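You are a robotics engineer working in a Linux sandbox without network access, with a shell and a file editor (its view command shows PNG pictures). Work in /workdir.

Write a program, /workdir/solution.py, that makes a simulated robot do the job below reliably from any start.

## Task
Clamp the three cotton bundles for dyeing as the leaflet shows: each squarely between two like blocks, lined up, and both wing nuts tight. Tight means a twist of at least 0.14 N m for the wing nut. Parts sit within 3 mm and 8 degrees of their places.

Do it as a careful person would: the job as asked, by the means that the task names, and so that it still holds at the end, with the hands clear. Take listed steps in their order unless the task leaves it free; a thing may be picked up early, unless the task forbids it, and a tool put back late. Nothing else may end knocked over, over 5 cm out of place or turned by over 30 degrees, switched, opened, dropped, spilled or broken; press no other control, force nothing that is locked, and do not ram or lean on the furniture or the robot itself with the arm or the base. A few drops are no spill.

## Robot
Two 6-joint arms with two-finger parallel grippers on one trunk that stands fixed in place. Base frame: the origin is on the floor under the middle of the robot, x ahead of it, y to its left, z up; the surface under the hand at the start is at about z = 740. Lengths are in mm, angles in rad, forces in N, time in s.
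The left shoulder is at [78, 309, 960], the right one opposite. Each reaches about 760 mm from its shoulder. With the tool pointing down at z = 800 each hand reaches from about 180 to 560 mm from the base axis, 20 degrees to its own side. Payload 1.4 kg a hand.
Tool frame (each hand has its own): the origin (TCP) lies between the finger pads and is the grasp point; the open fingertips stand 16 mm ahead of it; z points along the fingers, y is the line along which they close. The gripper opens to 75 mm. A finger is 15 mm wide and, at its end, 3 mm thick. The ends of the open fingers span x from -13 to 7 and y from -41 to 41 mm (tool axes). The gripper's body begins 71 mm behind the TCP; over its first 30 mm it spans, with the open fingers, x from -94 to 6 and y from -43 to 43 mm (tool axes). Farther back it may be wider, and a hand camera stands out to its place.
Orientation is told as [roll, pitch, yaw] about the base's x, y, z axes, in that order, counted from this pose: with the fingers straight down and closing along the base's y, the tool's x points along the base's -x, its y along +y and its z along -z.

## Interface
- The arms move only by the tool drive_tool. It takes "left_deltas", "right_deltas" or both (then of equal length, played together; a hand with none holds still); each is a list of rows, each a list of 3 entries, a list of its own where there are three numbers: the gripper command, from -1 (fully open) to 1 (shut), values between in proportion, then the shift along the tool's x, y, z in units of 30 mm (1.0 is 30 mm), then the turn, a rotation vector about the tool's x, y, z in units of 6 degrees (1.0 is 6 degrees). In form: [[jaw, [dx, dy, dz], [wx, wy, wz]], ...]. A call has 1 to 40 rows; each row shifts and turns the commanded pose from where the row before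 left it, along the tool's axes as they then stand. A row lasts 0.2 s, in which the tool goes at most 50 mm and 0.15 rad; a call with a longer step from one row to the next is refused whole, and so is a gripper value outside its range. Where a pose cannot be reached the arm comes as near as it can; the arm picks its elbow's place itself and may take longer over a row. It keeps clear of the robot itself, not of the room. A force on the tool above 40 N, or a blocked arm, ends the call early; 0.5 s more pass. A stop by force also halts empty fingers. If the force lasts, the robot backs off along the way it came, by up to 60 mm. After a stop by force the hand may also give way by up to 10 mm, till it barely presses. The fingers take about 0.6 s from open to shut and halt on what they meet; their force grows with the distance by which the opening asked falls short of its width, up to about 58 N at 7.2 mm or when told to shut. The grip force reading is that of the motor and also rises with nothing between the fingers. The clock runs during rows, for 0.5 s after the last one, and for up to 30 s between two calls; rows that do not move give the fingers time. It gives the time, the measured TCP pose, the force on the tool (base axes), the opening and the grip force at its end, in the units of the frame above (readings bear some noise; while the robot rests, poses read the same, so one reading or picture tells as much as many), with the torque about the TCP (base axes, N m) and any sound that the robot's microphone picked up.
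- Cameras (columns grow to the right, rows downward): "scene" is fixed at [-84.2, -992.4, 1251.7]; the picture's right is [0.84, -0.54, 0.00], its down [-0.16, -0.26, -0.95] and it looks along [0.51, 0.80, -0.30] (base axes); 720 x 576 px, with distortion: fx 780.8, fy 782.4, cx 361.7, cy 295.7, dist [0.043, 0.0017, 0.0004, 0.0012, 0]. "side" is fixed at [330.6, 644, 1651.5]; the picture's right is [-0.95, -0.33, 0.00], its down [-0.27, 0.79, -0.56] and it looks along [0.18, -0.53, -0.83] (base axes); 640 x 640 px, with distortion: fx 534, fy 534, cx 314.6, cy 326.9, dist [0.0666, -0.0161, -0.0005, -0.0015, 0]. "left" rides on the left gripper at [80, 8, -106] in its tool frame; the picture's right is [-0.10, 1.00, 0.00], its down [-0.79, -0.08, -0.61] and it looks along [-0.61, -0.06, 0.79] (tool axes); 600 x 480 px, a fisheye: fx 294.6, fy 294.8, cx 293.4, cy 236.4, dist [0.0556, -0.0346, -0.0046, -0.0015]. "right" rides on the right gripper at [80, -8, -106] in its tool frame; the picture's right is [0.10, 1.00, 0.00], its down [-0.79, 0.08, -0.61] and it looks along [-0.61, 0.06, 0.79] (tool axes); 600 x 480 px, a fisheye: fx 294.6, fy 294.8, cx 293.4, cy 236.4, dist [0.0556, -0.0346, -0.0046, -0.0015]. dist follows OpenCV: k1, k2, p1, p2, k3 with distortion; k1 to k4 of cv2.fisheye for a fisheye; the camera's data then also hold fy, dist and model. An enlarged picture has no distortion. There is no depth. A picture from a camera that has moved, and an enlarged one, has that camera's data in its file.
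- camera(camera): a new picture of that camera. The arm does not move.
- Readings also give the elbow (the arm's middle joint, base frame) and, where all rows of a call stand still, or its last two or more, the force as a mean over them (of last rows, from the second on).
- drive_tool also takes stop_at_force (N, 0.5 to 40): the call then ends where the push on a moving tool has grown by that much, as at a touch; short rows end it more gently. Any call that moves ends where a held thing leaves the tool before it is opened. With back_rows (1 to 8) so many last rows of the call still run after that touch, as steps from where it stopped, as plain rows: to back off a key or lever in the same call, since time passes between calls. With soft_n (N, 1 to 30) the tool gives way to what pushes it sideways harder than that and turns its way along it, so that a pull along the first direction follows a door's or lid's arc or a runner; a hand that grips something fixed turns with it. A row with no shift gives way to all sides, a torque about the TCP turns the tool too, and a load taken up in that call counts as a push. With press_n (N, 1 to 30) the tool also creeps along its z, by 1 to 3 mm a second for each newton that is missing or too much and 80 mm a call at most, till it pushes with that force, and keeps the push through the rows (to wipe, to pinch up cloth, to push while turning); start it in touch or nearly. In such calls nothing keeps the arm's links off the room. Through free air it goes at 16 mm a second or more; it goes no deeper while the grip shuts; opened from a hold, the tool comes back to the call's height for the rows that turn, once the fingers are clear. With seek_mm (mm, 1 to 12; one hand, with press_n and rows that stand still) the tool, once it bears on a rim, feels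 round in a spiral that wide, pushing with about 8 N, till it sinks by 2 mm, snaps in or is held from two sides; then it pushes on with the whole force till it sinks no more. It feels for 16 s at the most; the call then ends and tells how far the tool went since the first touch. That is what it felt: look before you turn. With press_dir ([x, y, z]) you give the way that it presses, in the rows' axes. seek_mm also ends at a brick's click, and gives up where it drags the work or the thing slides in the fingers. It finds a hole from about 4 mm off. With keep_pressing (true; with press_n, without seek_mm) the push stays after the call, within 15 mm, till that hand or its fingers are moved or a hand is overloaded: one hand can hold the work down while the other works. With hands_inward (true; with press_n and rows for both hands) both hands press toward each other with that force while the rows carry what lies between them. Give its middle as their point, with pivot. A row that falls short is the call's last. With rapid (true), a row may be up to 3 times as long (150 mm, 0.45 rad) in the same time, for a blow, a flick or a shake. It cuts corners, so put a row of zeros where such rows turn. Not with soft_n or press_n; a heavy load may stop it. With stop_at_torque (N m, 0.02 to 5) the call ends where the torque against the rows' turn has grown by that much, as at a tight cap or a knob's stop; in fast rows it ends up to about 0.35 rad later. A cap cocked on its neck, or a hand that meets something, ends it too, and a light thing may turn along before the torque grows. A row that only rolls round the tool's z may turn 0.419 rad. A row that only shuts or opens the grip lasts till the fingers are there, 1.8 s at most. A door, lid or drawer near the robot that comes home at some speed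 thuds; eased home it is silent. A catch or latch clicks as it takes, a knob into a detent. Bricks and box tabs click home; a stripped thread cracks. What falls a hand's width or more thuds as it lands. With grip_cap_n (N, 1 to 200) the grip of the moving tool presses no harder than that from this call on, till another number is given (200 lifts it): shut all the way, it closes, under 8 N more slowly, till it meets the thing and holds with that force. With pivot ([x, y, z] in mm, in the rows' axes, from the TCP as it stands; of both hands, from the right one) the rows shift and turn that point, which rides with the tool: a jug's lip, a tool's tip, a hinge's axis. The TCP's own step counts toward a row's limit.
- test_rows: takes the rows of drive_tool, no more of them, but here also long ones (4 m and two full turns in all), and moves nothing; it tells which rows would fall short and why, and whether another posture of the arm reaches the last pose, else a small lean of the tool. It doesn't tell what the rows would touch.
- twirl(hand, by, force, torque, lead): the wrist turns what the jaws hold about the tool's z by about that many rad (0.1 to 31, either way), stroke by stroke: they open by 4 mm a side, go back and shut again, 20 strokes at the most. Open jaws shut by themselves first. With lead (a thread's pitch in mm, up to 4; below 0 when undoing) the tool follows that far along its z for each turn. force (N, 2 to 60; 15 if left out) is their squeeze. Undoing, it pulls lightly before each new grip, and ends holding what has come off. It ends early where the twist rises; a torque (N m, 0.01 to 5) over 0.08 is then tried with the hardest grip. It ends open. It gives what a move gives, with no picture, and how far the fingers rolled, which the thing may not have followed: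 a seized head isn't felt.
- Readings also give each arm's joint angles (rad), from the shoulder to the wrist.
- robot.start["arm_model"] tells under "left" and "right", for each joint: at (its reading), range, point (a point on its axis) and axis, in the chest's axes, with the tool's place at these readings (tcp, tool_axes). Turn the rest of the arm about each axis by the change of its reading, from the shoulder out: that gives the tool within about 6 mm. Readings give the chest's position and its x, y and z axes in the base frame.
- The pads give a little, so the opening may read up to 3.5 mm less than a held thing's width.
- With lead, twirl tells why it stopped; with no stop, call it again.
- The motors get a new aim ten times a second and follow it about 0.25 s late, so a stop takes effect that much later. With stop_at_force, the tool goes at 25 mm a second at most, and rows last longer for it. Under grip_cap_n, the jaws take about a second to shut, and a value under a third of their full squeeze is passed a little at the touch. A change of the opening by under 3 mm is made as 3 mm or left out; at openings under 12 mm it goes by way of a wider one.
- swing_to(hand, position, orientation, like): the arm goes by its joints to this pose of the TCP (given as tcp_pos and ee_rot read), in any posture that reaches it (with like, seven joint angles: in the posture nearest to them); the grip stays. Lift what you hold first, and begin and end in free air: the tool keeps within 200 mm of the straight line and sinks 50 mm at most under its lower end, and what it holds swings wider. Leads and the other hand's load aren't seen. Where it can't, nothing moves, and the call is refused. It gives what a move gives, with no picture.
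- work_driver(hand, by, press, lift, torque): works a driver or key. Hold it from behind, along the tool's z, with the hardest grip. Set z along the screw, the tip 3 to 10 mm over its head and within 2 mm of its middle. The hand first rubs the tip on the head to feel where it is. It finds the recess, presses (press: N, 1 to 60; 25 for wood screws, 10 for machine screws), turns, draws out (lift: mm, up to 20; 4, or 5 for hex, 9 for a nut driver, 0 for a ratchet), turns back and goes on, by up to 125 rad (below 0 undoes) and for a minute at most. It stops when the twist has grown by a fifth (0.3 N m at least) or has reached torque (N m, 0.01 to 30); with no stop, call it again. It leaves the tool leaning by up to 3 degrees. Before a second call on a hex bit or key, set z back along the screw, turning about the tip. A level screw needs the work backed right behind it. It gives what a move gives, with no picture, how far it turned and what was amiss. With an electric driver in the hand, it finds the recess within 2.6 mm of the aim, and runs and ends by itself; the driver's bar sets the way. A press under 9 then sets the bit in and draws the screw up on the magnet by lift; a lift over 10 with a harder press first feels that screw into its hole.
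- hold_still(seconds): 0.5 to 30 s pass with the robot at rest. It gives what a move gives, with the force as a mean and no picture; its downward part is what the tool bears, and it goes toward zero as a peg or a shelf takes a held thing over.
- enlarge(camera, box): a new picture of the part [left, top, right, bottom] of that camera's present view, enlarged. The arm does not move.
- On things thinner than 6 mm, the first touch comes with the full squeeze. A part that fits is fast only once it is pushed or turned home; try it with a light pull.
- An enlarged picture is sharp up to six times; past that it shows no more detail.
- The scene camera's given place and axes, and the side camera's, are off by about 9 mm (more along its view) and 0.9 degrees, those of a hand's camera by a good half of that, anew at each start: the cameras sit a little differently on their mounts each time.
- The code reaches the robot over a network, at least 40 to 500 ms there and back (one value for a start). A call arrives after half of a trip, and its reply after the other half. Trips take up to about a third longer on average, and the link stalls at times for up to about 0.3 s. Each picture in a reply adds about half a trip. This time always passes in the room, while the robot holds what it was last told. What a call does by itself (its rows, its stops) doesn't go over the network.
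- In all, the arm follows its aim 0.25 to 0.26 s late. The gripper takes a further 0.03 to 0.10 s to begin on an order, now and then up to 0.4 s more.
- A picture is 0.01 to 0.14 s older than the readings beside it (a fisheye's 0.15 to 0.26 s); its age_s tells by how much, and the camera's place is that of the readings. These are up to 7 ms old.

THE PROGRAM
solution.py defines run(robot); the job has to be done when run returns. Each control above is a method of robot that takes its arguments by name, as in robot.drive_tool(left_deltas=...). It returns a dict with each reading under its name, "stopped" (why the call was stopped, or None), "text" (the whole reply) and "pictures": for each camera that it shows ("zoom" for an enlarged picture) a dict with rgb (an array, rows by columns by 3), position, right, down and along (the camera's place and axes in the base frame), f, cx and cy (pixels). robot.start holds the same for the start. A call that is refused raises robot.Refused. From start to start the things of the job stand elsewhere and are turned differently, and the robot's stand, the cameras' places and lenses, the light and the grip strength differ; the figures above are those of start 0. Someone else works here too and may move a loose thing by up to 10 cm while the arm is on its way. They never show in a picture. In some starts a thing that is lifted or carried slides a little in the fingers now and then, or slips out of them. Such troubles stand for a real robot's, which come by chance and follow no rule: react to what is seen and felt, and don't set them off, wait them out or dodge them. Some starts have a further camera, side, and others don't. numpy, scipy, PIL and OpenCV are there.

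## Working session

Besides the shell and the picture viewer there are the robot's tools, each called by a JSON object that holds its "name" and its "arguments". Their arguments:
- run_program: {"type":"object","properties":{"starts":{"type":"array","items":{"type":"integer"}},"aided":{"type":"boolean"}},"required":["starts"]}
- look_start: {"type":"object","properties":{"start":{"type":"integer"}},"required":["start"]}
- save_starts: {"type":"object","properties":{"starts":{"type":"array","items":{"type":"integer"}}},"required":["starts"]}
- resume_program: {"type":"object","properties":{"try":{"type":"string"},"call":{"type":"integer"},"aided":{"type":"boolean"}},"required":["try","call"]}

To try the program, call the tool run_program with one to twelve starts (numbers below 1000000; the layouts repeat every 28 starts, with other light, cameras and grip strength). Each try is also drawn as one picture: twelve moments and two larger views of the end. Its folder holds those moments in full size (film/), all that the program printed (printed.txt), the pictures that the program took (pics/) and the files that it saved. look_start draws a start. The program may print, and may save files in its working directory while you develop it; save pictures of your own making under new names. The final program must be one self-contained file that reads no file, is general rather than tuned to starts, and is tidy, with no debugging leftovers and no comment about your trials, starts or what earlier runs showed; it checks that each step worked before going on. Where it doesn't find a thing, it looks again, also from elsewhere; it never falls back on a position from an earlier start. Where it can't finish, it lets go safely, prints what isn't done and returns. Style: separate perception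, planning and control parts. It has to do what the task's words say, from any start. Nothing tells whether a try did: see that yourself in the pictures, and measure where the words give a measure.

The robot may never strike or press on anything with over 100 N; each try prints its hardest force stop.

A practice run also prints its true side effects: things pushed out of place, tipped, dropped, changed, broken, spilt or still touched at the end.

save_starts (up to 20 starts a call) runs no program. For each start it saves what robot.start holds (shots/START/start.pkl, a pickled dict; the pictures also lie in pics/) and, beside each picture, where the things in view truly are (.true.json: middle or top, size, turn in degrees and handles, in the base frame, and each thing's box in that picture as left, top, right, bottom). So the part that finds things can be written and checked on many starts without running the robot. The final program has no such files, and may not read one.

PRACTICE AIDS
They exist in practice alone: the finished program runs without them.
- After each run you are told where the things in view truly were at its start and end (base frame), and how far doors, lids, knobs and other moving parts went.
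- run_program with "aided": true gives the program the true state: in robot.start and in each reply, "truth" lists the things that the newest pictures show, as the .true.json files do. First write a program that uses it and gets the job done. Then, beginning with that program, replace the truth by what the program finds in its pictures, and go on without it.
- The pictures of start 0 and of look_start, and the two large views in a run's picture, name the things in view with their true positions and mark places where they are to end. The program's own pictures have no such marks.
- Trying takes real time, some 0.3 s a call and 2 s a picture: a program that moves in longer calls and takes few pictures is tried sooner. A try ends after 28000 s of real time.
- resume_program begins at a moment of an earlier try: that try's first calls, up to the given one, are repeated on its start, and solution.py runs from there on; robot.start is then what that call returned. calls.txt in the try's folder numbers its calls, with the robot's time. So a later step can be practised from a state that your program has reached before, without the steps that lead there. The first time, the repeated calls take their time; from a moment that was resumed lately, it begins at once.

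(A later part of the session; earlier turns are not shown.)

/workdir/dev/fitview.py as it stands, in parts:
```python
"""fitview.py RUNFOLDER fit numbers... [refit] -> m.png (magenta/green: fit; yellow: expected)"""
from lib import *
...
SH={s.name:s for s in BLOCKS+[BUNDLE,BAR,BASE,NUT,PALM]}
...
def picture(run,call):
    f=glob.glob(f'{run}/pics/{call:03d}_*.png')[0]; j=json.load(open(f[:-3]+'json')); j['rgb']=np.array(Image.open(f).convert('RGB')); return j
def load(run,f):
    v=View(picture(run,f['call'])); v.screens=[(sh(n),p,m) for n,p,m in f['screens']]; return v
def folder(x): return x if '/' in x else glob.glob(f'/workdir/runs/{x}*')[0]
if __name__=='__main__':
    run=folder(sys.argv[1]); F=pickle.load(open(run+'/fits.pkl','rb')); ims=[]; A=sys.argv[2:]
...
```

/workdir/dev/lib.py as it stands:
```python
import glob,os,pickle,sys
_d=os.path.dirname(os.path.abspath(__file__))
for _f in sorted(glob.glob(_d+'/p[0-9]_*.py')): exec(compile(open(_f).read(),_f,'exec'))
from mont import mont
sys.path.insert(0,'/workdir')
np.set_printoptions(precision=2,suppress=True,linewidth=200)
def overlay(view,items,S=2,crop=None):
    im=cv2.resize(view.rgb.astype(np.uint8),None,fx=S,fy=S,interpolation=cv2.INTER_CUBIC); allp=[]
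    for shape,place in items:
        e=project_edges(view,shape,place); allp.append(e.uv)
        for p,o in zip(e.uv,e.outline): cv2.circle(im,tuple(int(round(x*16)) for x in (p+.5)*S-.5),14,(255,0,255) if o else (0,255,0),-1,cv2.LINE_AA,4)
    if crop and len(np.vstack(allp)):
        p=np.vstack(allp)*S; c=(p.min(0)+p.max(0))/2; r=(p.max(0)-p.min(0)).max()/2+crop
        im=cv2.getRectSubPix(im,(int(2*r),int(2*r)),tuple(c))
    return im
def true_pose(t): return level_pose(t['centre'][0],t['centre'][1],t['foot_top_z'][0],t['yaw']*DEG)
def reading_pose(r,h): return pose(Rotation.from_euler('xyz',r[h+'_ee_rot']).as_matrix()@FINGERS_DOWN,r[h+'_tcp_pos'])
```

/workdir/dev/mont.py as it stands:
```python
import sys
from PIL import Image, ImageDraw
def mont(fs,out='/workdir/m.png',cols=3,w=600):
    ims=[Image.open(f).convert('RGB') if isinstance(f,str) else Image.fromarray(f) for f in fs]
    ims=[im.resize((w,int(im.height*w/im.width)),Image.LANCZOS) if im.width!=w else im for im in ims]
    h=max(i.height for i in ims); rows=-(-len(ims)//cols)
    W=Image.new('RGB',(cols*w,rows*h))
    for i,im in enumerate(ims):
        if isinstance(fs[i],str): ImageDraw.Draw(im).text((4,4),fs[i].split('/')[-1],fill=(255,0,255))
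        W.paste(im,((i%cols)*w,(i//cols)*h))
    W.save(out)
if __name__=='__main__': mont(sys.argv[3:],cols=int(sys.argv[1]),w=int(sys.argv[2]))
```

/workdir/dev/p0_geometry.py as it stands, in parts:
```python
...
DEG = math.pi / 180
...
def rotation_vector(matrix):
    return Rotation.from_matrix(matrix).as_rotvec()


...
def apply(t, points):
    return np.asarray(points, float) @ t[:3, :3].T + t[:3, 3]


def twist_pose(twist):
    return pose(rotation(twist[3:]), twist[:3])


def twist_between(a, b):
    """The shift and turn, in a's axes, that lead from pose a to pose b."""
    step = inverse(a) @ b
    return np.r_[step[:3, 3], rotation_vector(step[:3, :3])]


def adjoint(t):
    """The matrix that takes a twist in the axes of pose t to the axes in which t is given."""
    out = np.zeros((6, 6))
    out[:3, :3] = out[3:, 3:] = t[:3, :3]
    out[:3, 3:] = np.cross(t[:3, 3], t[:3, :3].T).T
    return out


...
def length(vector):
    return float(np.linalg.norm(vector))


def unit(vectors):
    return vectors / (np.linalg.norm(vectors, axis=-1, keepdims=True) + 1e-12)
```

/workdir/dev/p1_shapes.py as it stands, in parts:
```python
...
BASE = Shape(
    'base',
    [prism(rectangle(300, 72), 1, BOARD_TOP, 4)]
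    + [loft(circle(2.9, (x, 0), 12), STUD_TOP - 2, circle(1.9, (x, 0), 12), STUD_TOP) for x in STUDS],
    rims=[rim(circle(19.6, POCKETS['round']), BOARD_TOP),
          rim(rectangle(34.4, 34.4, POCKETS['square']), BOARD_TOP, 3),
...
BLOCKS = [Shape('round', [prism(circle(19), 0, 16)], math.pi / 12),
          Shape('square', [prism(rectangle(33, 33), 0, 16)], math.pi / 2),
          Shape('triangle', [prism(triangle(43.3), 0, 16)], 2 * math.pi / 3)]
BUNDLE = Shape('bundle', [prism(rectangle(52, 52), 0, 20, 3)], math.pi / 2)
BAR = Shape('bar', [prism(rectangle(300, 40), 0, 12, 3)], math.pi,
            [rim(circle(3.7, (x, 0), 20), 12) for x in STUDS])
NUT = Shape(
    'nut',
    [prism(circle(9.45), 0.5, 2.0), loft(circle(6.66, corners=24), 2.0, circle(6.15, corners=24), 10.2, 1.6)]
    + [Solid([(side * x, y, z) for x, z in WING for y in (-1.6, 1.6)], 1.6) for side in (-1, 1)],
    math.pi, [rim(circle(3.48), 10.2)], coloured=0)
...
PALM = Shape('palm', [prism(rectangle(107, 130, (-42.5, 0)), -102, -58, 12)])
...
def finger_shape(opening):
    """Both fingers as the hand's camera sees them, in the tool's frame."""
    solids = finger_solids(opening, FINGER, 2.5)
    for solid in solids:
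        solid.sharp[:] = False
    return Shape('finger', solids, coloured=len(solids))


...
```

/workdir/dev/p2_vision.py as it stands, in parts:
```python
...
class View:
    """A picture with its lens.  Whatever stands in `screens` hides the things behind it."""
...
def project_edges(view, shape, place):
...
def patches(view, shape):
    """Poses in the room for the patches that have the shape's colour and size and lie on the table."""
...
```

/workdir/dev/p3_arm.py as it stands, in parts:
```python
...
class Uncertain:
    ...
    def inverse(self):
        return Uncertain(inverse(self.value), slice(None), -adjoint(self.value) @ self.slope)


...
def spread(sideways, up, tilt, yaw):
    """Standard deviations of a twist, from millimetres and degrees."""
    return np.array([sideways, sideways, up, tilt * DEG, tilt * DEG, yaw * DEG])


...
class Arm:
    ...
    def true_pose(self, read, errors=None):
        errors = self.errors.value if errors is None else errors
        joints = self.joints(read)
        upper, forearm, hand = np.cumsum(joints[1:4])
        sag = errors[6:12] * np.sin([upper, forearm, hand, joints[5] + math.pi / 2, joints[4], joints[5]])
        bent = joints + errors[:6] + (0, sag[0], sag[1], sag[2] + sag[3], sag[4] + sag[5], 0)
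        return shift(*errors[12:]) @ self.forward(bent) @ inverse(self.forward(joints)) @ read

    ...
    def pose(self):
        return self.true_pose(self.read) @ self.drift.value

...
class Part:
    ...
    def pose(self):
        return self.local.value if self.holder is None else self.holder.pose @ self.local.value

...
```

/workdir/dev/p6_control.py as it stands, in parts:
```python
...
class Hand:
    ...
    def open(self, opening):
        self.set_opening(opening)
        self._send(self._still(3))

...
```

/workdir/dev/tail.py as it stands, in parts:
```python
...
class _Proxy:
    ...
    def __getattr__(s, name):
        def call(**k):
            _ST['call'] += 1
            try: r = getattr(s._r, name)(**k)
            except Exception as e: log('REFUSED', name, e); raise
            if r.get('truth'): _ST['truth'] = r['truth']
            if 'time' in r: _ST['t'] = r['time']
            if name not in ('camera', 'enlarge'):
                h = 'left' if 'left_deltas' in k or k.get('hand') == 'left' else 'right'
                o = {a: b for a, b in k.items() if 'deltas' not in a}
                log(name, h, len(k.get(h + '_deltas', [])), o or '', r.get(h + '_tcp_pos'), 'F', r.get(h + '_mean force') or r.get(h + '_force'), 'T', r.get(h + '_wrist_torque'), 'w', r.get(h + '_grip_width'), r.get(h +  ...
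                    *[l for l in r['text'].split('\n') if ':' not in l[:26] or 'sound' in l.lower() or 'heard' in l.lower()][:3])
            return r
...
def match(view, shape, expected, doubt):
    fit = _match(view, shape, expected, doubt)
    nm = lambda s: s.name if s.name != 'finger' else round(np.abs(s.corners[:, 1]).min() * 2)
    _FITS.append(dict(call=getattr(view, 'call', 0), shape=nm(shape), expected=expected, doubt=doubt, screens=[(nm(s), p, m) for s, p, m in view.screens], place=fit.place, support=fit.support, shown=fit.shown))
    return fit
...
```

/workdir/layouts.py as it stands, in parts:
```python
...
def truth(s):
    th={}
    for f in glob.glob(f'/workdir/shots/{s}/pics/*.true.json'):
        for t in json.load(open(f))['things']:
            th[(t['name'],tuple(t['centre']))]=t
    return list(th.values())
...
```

```bash
cd /workdir; cut -c1-170 runs/009_start0/log.txt
```

```text
[0 0s] > survey
[1 0s] calibrate True 0.62 (-0.3 -3.4 -2.2|0.6 0.3 -0.1)
[2 0s]   adopt #1 round 0 OK sup 0.76 shown 1.00 d 440 (-11.1 1.6 -13.9|3.2 -0.8 27.3) err [-14.1   4.2  -0. ] -0.3
[2 0s]   adopt #2 round 3 OK sup 0.69 shown 1.00 d 518 (-15.2 -9.6 -0.8|-1.4 1.0 1.3) err [-14.    2.4  -0. ] 5.8
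[2 0s]   adopt #3 square 1 OK sup 0.77 shown 1.00 d 377 (4.0 3.1 17.4|-2.5 1.8 -0.2) err [-22.7  -6.6   0. ] 2.7
[2 0s]   adopt #4 square 4 OK sup 0.68 shown 1.00 d 493 (-26.7 -7.0 0.2|1.6 -0.3 -2.2) err [-49.2 -10.    0. ] 3.2
[2 0s]   adopt #5 triangle 2 OK sup 0.76 shown 1.00 d 418 (0.6 -5.3 -10.0|-1.0 0.5 -60.2) err [-33.3 -10.   -0. ] 1.0
[2 0s]   adopt #7 base 10 OK sup 0.53 shown 0.95 d 518 (5.0 0.6 -5.6|-3.7 1.8 0.9) err [-15.4  -4.   -0. ] 0.3
[3 12s] drive_tool left 18  [362.2, 162.8, 954.2] F [0.47, 0.03, 0.8] T [0.01, 0.05, 0.02] w 74.9 0.0  left joints allow a turn about the tool's z of: [2.094, -2.094]
[4 12s]   measure #8 base 10 OK sup 0.85 shown 1.00 d 365 (1.1 -7.2 -10.2|0.3 -0.7 -0.6) err [-7.8  2.6 -0.2] 2.1
[4 12s]   measure #9 round 0 OK sup 0.75 shown 1.00 d 391 (0.2 3.9 -3.7|0.5 0.0 -8.4) err [-23.1   8.7  -0.2] -6.7
[4 12s]   measure #10 round 3 OK sup 0.65 shown 1.00 d 474 (1.9 -4.4 8.3|-0.9 1.3 10.8) err [-27.8   7.6  -0. ] 4.7
[4 12s]   adopt #11 triangle 5 OK sup 0.66 shown 1.00 d 458 (-2.7 -5.8 0.5|-0.4 0.6 -1.4) err [-32.6   9.2  -0. ] 2.0
[4 12s]   adopt #12 bundle 6 OK sup 0.66 shown 0.85 d 499 (2.4 2.2 2.2|-0.9 1.4 0.3) err [-10.5  15.9   0. ] 2.5
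[4 12s]   adopt #13 bundle 7 OK sup 0.65 shown 0.72 d 481 (-3.2 -4.6 0.4|0.6 0.3 0.5) err [-14.   16.7   0. ] 1.3
[5 12s]   adopt #14 nut 11 OK sup 0.63 shown 1.00 d 418 (-5.9 -8.0 -4.6|-0.4 -0.1 -70.6) err [-11.3   4.1  -0.3] 2.6
[6 12s]   adopt #15 nut 12 OK sup 0.70 shown 1.00 d 546 (-21.4 -5.0 -6.9|0.2 -1.8 81.3) err [-15.1  -3.6  -0.3] 1.5
[7 22s] drive_tool left 14  [506.9, 100.5, 907.2] F [0.12, -0.17, 0.79] T [-0.02, 0.0, -0.02] w 74.9 0.0  left joints allow a turn about the tool's z of: [2.094, -2.094]
[8 22s]   measure #16 base 10 OK sup 0.81 shown 0.46 d 243 (-6.7 -0.7 6.7|0.0 1.1 -0.4) err [-28.1   4.8   1. ] 1.4
[8 22s]   measure #17 bundle 7 OK sup 0.65 shown 1.00 d 341 (1.1 0.2 1.4|0.6 0.7 0.6) err [-24.   10.    0.1] 1.1
[8 22s]   measure #18 triangle 5 OK sup 0.66 shown 1.00 d 329 (-3.8 0.2 -1.3|-0.4 0.1 -0.3) err [-34.1   3.3  -0.3] 1.0
[8 22s]   measure #19 bundle 6 OK sup 0.71 shown 1.00 d 379 (-0.1 -0.4 0.1|0.6 -0.1 -0.3) err [-19.2   7.2   0. ] 1.3
[8 22s]   adopt #20 bundle 8 FAIL sup 0.54 shown 1.00 d 543 (-2.1 0.2 -0.1|-0.0 0.4 -3.4) 
[8 22s]   adopt #21 bar 9 FAIL sup 0.47 shown 0.95 d 434 (-2.6 7.9 5.3|-2.6 -0.1 -0.4) 
[9 30s] drive_tool left 21  [520.9, 458.1, 914.3] F [-0.49, 0.08, -0.1] T [0.02, 0.0, 0.0] w 74.9 0.2  left joints allow a turn about the tool's z of: [2.094, -2.094]
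[10 30s]   measure #22 square 4 OK sup 0.77 shown 1.00 d 303 (11.9 -1.7 2.7|-0.0 -1.1 -1.6) err [-29.8  -3.3   0. ] 0.9
[10 30s]   measure #23 round 3 OK sup 0.57 shown 1.00 d 299 (3.5 3.1 -0.9|0.2 -1.0 8.7) err [-30.2   1.7   1.4] -5.2
[10 30s]   measure #24 triangle 5 OK sup 0.64 shown 1.00 d 364 (-1.6 -0.4 0.2|0.6 -0.6 0.5) err [-36.    4.3  -0.3] 0.4
[11 35s] drive_tool left 14  [358.8, 420.4, 942.6] F [0.89, 0.66, 0.65] T [-0.01, 0.01, -0.02] w 74.9 0.0  left joints allow a turn about the tool's z of: [2.094, -2.094]
[12 35s]   measure #25 square 1 OK sup 0.82 shown 1.00 d 311 (2.2 1.5 4.3|-0.9 0.3 -1.9) err [-22.3   1.7   0.1] -0.1
[12 35s]   measure #26 round 0 OK sup 0.72 shown 1.00 d 341 (2.5 5.9 1.2|0.4 0.2 -18.9) err [-22.9   3.5  -0.6] 3.8
[12 35s]   measure #27 triangle 2 OK sup 0.81 shown 1.00 d 352 (0.4 -0.5 -1.2|-0.4 -0.6 0.3) err [-30.    1.3  -0.1] -0.1
[12 35s]   measure #28 round 3 OK sup 0.52 shown 0.98 d 434 (-1.0 -0.3 -2.4|-0.1 -0.2 -2.3) err [-31.7   4.1   1.4] -4.4
[12 35s]   measure #29 square 4 OK sup 0.75 shown 1.00 d 443 (-0.2 0.3 0.9|0.4 -0.6 0.2) err [-33.6   3.    0.1] 1.2
[12 35s]   measure #30 base 10 OK sup 0.78 shown 0.82 d 419 (-2.7 -2.4 2.5|0.4 0.2 0.5) err [-23.    9.    1.6] 1.4
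[12 35s]   measure #31 triangle 5 OK sup 0.62 shown 1.00 d 474 (-0.5 -0.4 0.1|-0.2 0.3 0.9) err [-37.   10.6  -0.4] 1.4
[13 35s] calibrate True 0.64 (-7.1 -2.4 -0.1|0.4 -0.7 -0.4)
[14 35s]   measure #33 bundle 6 OK sup 0.61 shown 1.00 d 433 (-17.3 -21.4 13.1|-2.0 -3.8 -0.9) err [-17.8  11.6  -0.1] 2.0
[14 35s]   adopt #34 bar 9 FAIL sup 0.52 shown 0.70 d 507 (5.7 13.3 11.1|-4.3 0.6 -0.8) 
[15 42s] drive_tool right 14  [360.5, -174.3, 957.7] F [1.33, 1.05, 0.61] T [-0.02, 0.02, 0.0] w 74.9 0.1  right joints allow a turn about the tool's z of: [2.094, -2.094
[16 42s]   measure #35 bundle 6 FAIL sup 0.49 shown 1.00 d 376 (-2.6 -8.2 1.6|-0.6 -1.5 0.4) 
[16 42s]   measure #36 bundle 7 OK sup 0.69 shown 1.00 d 441 (-12.4 2.9 -3.6|-0.3 2.1 -0.5) err [-23.1  12.7   0. ] 1.0
[16 42s]   adopt #37 bundle 6 OK sup 0.71 shown 1.00 d 422 (-3.6 0.4 -2.7|-0.1 0.4 -0.7) err [-14.6  20.3  -0. ] 1.7
[16 42s]   adopt #38 bundle 8 OK sup 0.65 shown 1.00 d 385 (2.4 0.3 -2.1|-0.1 -0.2 0.8) err [-17.3  15.4  -0. ] 1.2
[17 48s] drive_tool right 13  [495.4, -117.3, 927.8] F [-0.18, 0.11, 0.61] T [0.04, 0.03, 0.0] w 74.9 0.0  right joints allow a turn about the tool's z of: [2.094, -2.094
[18 48s]   measure #39 bundle 8 OK sup 0.66 shown 0.95 d 266 (4.8 -3.5 1.8|0.9 -0.5 0.2) err [-17.9  14.9  -0. ] 0.9
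[18 48s]   measure #40 bundle 7 OK sup 0.63 shown 1.00 d 315 (-2.2 -1.3 -2.9|0.9 -0.4 -0.8) err [-22.8  12.5  -0.1] 0.7
[18 48s]   measure #41 bundle 6 FAIL sup 0.47 shown 0.82 d 321 (2.4 -1.9 2.9|1.8 0.3 -0.3) 
[18 48s]   measure #42 base 10 OK sup 0.64 shown 1.00 d 415 (-2.8 3.3 -3.0|1.0 0.9 -0.1) err [-24.    1.4   1.1] 1.5
[18 48s]   adopt #43 bundle 6 OK sup 0.66 shown 0.81 d 317 (4.0 -3.0 3.5|0.9 1.2 -0.8) err [-20.6  22.4   0.1] 1.3
[18 48s]   adopt #44 bar 9 FAIL sup 0.53 shown 1.00 d 342 (-8.4 2.1 2.0|-5.8 0.4 -0.4) 
[19 55s] drive_tool right 20  [506.4, -483.0, 926.3] F [-0.42, 0.5, 0.68] T [0.01, 0.01, 0.02] w 74.9 0.0  right joints allow a turn about the tool's z of: [2.094, -2.094
[20 55s]   measure #45 bundle 6 OK sup 0.74 shown 1.00 d 322 (-6.1 4.6 -4.2|-0.5 -1.1 0.1) err [-19.   21.3  -0. ] 1.6
[21 60s] drive_tool right 14  [351.7, -454.5, 952.3] F [0.43, 0.17, 0.9] T [0.01, 0.01, -0.02] w 74.9 0.1  right joints allow a turn about the tool's z of: [2.094, -2.094
[22 60s]   measure #46 bundle 6 OK sup 0.74 shown 1.00 d 432 (2.2 -1.7 -1.0|-0.6 -0.5 0.1) err [-19.1  21.4  -0. ] 1.5
[22 60s]   measure #47 bundle 8 OK sup 0.69 shown 0.85 d 469 (-3.1 2.0 3.6|0.8 0.5 0.2) err [-19.6  14.3   0.2] 1.3
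[22 60s]   adopt #48 bar 9 FAIL sup 0.56 shown 0.82 d 541 (3.4 10.6 6.6|-6.0 -0.7 1.0) 
[22 60s] left errors [ 0.3 -0.  -0.1 -1.8 -0.2  0.1  0.7  0.2  2.   0.  -0.  -0. ] [-23.5   5.9   6.8]
[22 60s] right errors [ 0.9 -0.3  0.2  2.3 -0.3  1.4  0.3  0.3  1.7  0.   0.1  0.1] [ 2.  15.3 -0.6]
[22 60s] 0 round (422.8 385.4 739.3 yaw -176.4 tilt 0.3)
[22 60s] 1 square (349.2 446.0 740.2 yaw 142.6 tilt 0.5)
[22 60s] 2 triangle (401.4 503.5 739.9 yaw 36.4 tilt 0.3)
[22 60s] 3 round (558.3 427.3 740.9 yaw -173.1 tilt 0.2)
[22 60s] 4 square (550.0 515.0 740.1 yaw -3.4 tilt 0.5)
[22 60s] 5 triangle (588.8 256.5 739.6 yaw 170.5 tilt 0.2)
[22 60s] 6 bundle (545.7 -300.7 739.8 yaw 177.3 tilt 0.3)
[22 60s] 7 bundle (531.6 -33.5 739.9 yaw 169.7 tilt 0.5)
[22 60s] 8 bundle (479.4 -113.7 740.2 yaw 3.3 tilt 0.4)
[22 60s] 9 bar MISSING
[22 60s] 10 base (446.1 165.1 741.7 yaw 113.6 tilt 2.3)
[22 60s] 11 nut (374.6 -38.5 739.8 yaw 13.9 tilt 0.2)
[22 60s] 12 nut (338.5 -218.9 739.7 yaw 153.8 tilt 0.6)
[22 60s] CHECKPOINT end
```

```bash
cd /workdir; python dev/mont.py 4 480 $(ls runs/009_start0/pics/*_left.png runs/009_start0/pics/*_right.png | grep -v 000_)
```

```text
(no output)
```

View /workdir/m.png

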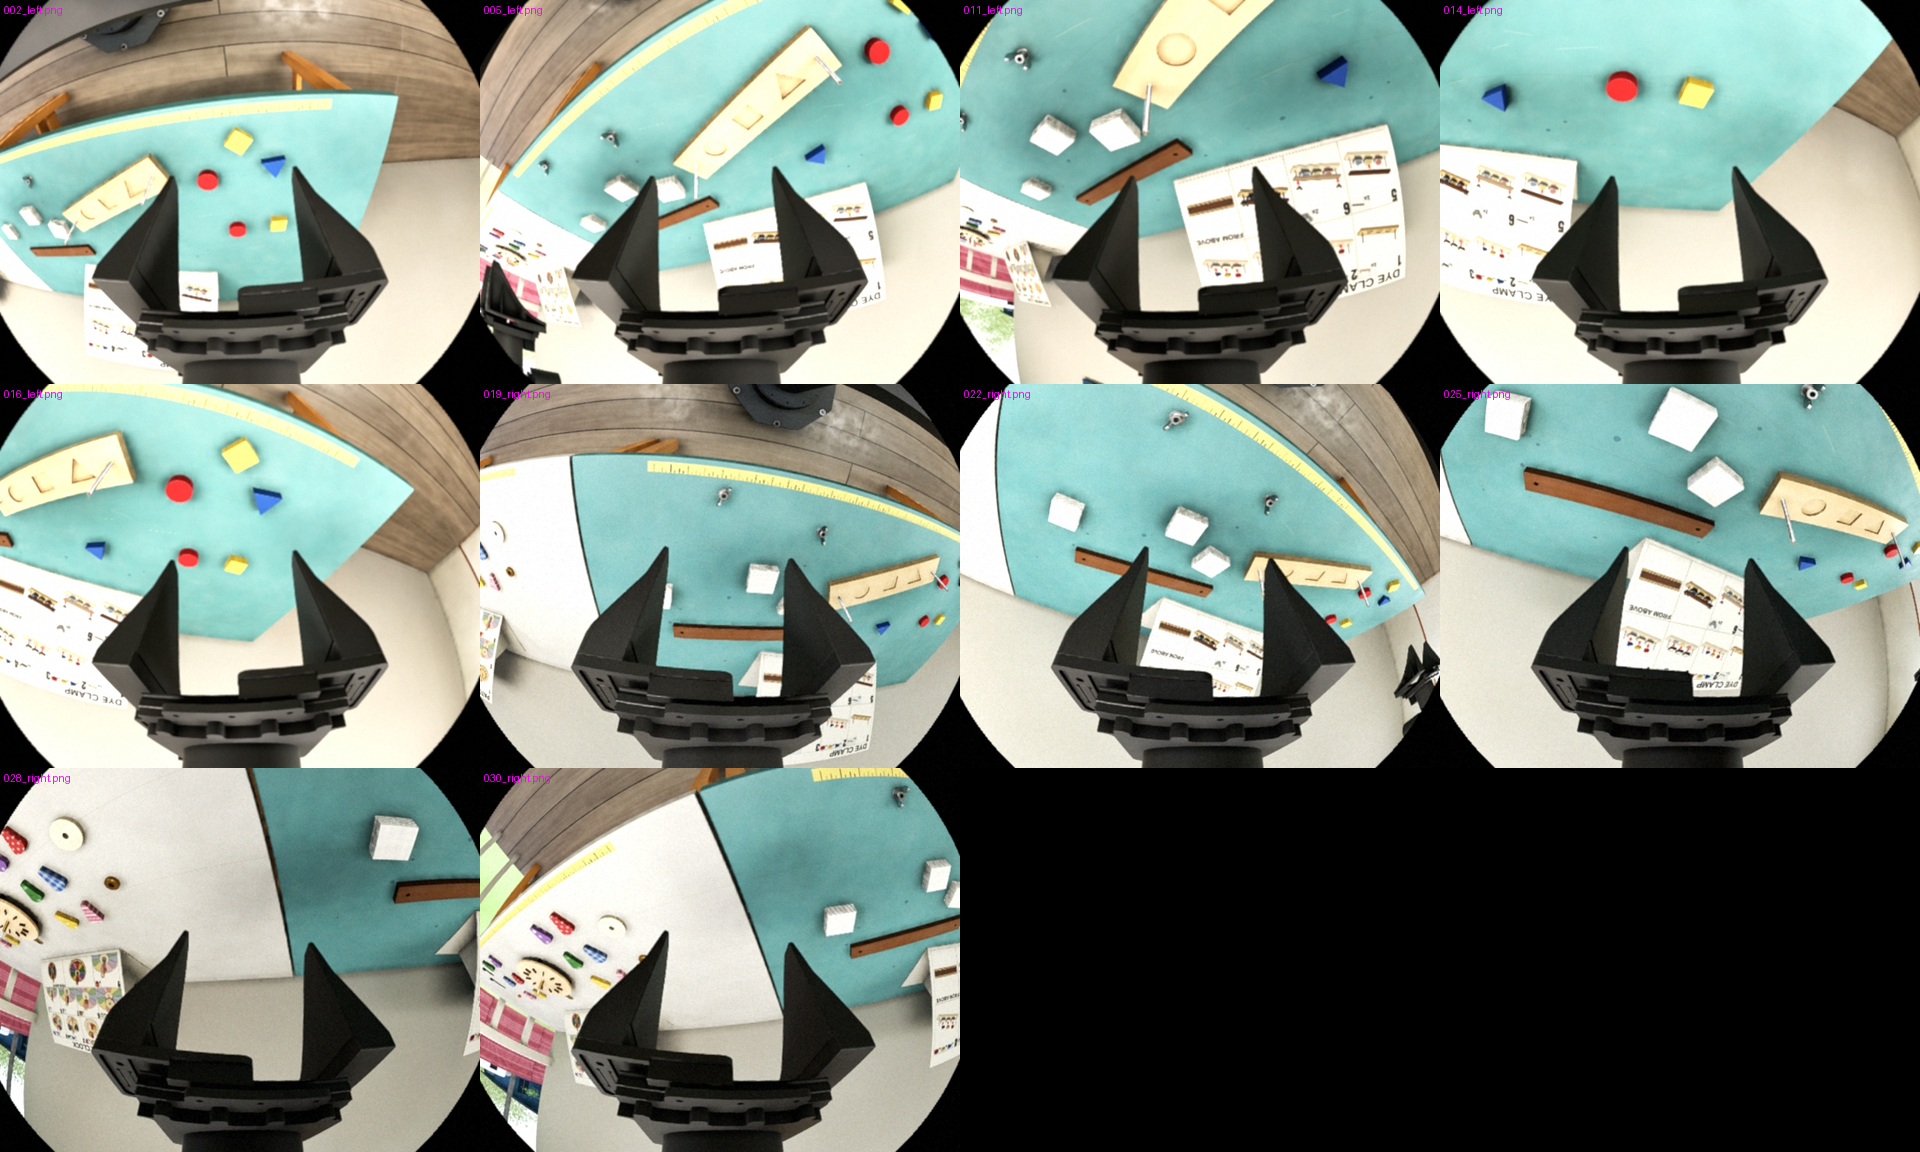

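```bash
cd /workdir; head -14 runs/009_start0/calls.txt; ls runs/009_start0/pics | grep png | tr '\n' ' '
```

```text
1 1.1 s enlarge
2 2.6 s camera
3 11.7 s drive_tool
4 11.9 s camera
5 15.2 s enlarge
6 17.0 s enlarge
7 22.4 s drive_tool
8 22.6 s camera
9 30.2 s drive_tool
10 30.4 s camera
11 34.9 s drive_tool
12 35.1 s camera
13 36.3 s enlarge
14 36.8 s camera
000_left.png 000_right.png 000_scene.png 000_side.png 001_zoom.png 002_left.png 005_left.png 006_zoom.png 007_zoom.png 011_left.png 014_left.png 016_left.png 017_zoom.png 019_right.png 022_right.png 025_right.png 028_right.png 030_right.png 
```

```bash
cd /workdir/dev; export OMP_NUM_THREADS=1 OPENBLAS_NUM_THREADS=1; python - <<'E'
import re
s=open('fitview.py').read()
s=s.replace("""    f=glob.glob(f'{run}/pics/{call:03d}_*.png')[0]; j=""","""    calls=[int(l.split()[0]) for l in open(run+'/calls.txt') if l.split()[-1] in('camera','enlarge')]
    fs=sorted((f for f in glob.glob(run+'/pics/*.png') if not os.path.basename(f).startswith('000')),key=lambda f:int(os.path.basename(f).split('_')[0]))
    f=fs[calls.index(call)-len(calls)]; j=""")
open('fitview.py','w').write(s)
s=open('tail.py').read()
s=s.replace("""if ':' not in l[:26] or 'sound' in l.lower() or 'heard' in l.lower()][:3]""","""if (':' not in l[:26] and 'joints allow' not in l) or 'sound' in l.lower() or 'heard' in l.lower()][:3]""")
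open('tail.py','w').write(s)
E
python fitview.py 009_start0 44 21 41 35 23 28 8 16 14
```

```text
(no output)
```

View /workdir/m.png

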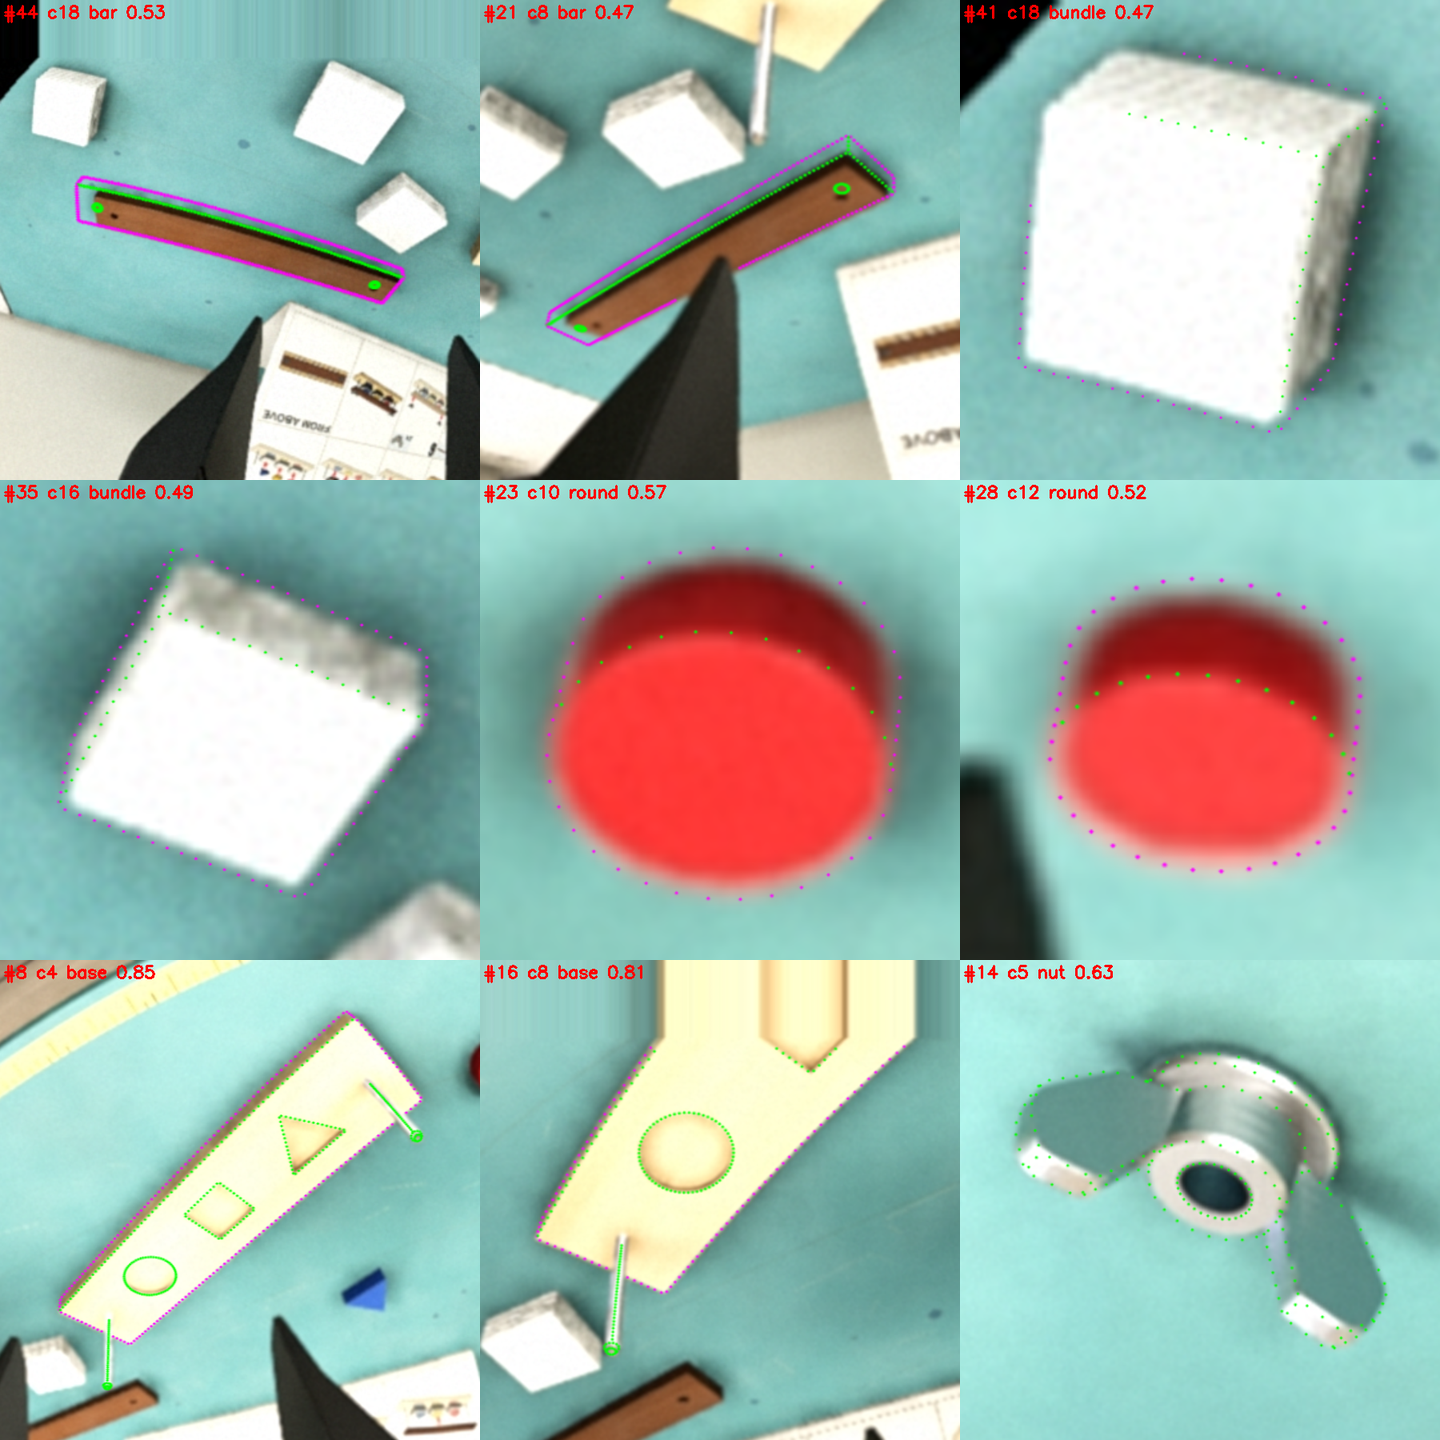

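```bash
cd /workdir/dev; export OMP_NUM_THREADS=1 OPENBLAS_NUM_THREADS=1; cat > t_cam.py <<'E'
from fitview import *
from layouts import truth
from scipy.optimize import least_squares
def things(s):
    return [(SH[[k for k in SH if k in t['name'].split()][0]],true_pose(t)) for t in truth(s%28)]
def true_camera(v,TH,lens):
    """joint fit of the camera pose on all things"""
    C=v.pose.copy(); tool=inverse(lens); base=[(finger_shape(75),tool,6),(PALM,tool,6)]
    v.screens=base; src=[];dst=[]
    for sh in BLOCKS+[BUNDLE,BAR,BASE]:
        for p in patches(v,sh):
            q=min((t for s_,t in TH if s_ is sh),key=lambda t:length(t[:3,3]-p[:3,3]))
            if length(q[:3,3]-p[:3,3])<70: src.append(unit(apply(inverse(C),p[:3,3]+(0,0,12)))); dst.append(q[:3,3]+(0,0,12))
    if len(src)<2: return None
    r=least_squares(lambda x:np.r_[(unit(apply(inverse(C@twist_pose(x)),dst))-src).ravel()/.01,x[:3]/12,x[3:]/.08],np.zeros(6),loss='soft_l1'); C=C@twist_pose(r.x)
    for it in range(3):
        H=np.diag([1/15**2]*3+[1/.05**2]*3); g=np.zeros(6); res=[]
        for sh,t in TH:
            e=inverse(C)@t; v.screens=base+[(s2,inverse(C)@t2,1) for s2,t2 in TH if t2 is not t]
            if sh is NUT or length(e[:3,3])>560 or project_edges(v,sh,e).shown<.5: continue
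            f=match(v,sh,e,np.diag(spread(4,4,1,1)**2))
            if f.support<.45: continue
            D=np.diag(spread(.4,.1,.05,.4)**2); I=np.linalg.inv(np.eye(6)+f.information@D); J=-adjoint(inverse(e))
            H+=J.T@I@f.information@J; g+=J.T@I@(f.information@twist_between(e,f.place)+f.pull); res.append((sh,e,f))
        C=C@twist_pose(np.linalg.solve(H,g))
    return C,res
if __name__=='__main__':
  for run in sys.argv[1:]:
    run=folder(run); s=int(run.split('start')[-1]); TH=things(s); st=pickle.load(open(sorted(glob.glob(run+'/state_*'))[-1],'rb'))
    for l in open(run+'/calls.txt'):
        c=int(l.split()[0])
        if l.split()[-1]!='camera': continue
        v=View(picture(run,c)); a=0 if v.pose[1,3]>0 else 1
        r=true_camera(v,TH,st['arms'][a][1])
        if r is None: continue
        C,res=r; print(c,v.pose[:3,3],'true-read',C[:3,3]-v.pose[:3,3],rotation_vector(C[:3,:3]@v.pose[:3,:3].T)/DEG,' '.join('%s:%.2f/%+.1f%%'%(sh.name[:3],f.support,100*(length(f.place[:3,3])/length(e[:3,3])-1)) for sh,e,f in res))
E
python t_cam.py 009_start0 009_start12
```

```text
2 [ 199.1  440.7 1088.6] true-read [-2.55  5.88  2.99] [ 1.02 -1.59 -0.5 ] bas:0.59/-2.2% rou:0.71/+0.2% rou:0.69/+0.6% squ:0.79/-3.5% squ:0.77/-2.2% tri:0.87/+0.2%
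4 [ 270.2  210.  1039.6] true-read [-7.64  1.89 -3.28] [-0.89 -2.27 -0.16] bas:0.85/-0.3% rou:0.74/+0.8% rou:0.72/+0.7% bun:0.75/-0.2% squ:0.79/-0.6% tri:0.80/+0.6%
8 [405.  156.2 974.1] true-read [-2.31  3.79  3.67] [-0.34 -1.05 -0.6 ] bun:0.72/-1.3% bun:0.64/-2.1% tri:0.86/+0.8% bun:0.62/-0.4% bar:0.66/+0.5%
10 [408.  427.3 978.4] true-read [1.19 6.49 2.28] [-0.68 -0.27  0.44] rou:0.73/+1.7% squ:0.79/-1.1% tri:0.77/+0.8%
12 [ 262.   383.8 1027.1] true-read [-7.88  4.99 -3.16] [ 0.17 -2.5  -0.29] bas:0.78/-0.7% rou:0.74/+0.9% rou:0.66/+1.5% squ:0.77/-3.5% squ:0.76/-1.3% tri:0.85/+0.1% tri:0.69/-0.2%
14 [ 247.3 -228.8 1089.5] true-read [18.95 11.59 13.39] [-4.13  4.25  0.18] bun:0.84/+1.1% bun:0.81/+0.4%
16 [ 265.4 -225.8 1034.7] true-read [ 6.44 -5.07  5.39] [-2.56  1.98  0.56] bas:0.85/-1.0% bun:0.79/-0.9% bun:0.56/-2.7% bun:0.79/-0.5% bar:0.68/+0.0%
18 [ 386.9 -172.1  981.3] true-read [ 4.15 -9.34 -0.16] [-2.13  1.59  0.43] bas:0.87/-0.1% bun:0.76/-0.8% bun:0.86/+0.4% tri:0.79/+0.1% bun:0.61/-0.7% bar:0.67/+0.1%
22 [ 251.4 -410.9 1027.9] true-read [-0.26  5.08 10.6 ] [-0.97  3.33  0.27] bun:0.83/+0.7% bun:0.82/-1.3%
2 [ 210.5  423.3 1091.7] true-read [ 3.    5.71 -3.23] [ 3.59 -4.21 -1.86] rou:0.94/-0.6% rou:0.92/-0.0% squ:0.94/-1.1% squ:0.93/+0.3% tri:0.96/+0.1% bar:0.94/+0.0%
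4 [ 274.1  221.5 1033.1] true-read [-4.14 -8.86 -8.17] [-1.52 -5.96 -1.46] bas:0.85/-0.1% bun:0.70/-0.9% tri:0.83/+0.7% bar:0.95/+0.5%
8 [391.9 165.3 986.1] true-read [-6.67 -9.24 -8.39] [-1.47 -6.19 -0.95] bas:0.94/+0.0% bun:0.86/-0.7% bun:0.87/+0.2%
12 [ 256.1  387.1 1039.6] true-read [-2.78  7.77 -6.15] [ 3.44 -4.88 -1.4 ] bas:0.81/-0.6% rou:0.94/+0.0% squ:0.95/-0.8% squ:0.86/-1.1% tri:0.98/+0.1% tri:0.93/+1.0%
14 [ 229.  -253.5 1089.2] true-read [42.91 10.5  11.39] [-0.49  8.85 -4.47] bun:0.77/+1.5% bun:0.65/-3.3% bar:0.72/-1.2%
16 [ 259.4 -204.9 1037. ] true-read [ 3.27  1.79 -4.85] [ 0.66  2.87 -3.27] bun:0.87/-0.0% bun:0.82/+0.4% bar:0.74/-1.2%
18 [ 392.  -160.3  982.5] true-read [ 1.4  -0.07 -6.41] [ 1.3   2.9  -3.27] bas:0.90/+0.2% bun:0.83/-0.1% tri:0.77/+0.7%
22 [ 240.7 -395.5 1032.3] true-read [-1.8   5.89 -4.2 ] [ 1.83 -0.65 -3.37] bun:0.79/-2.1% bun:0.84/-0.1% bun:0.97/-1.3%
```

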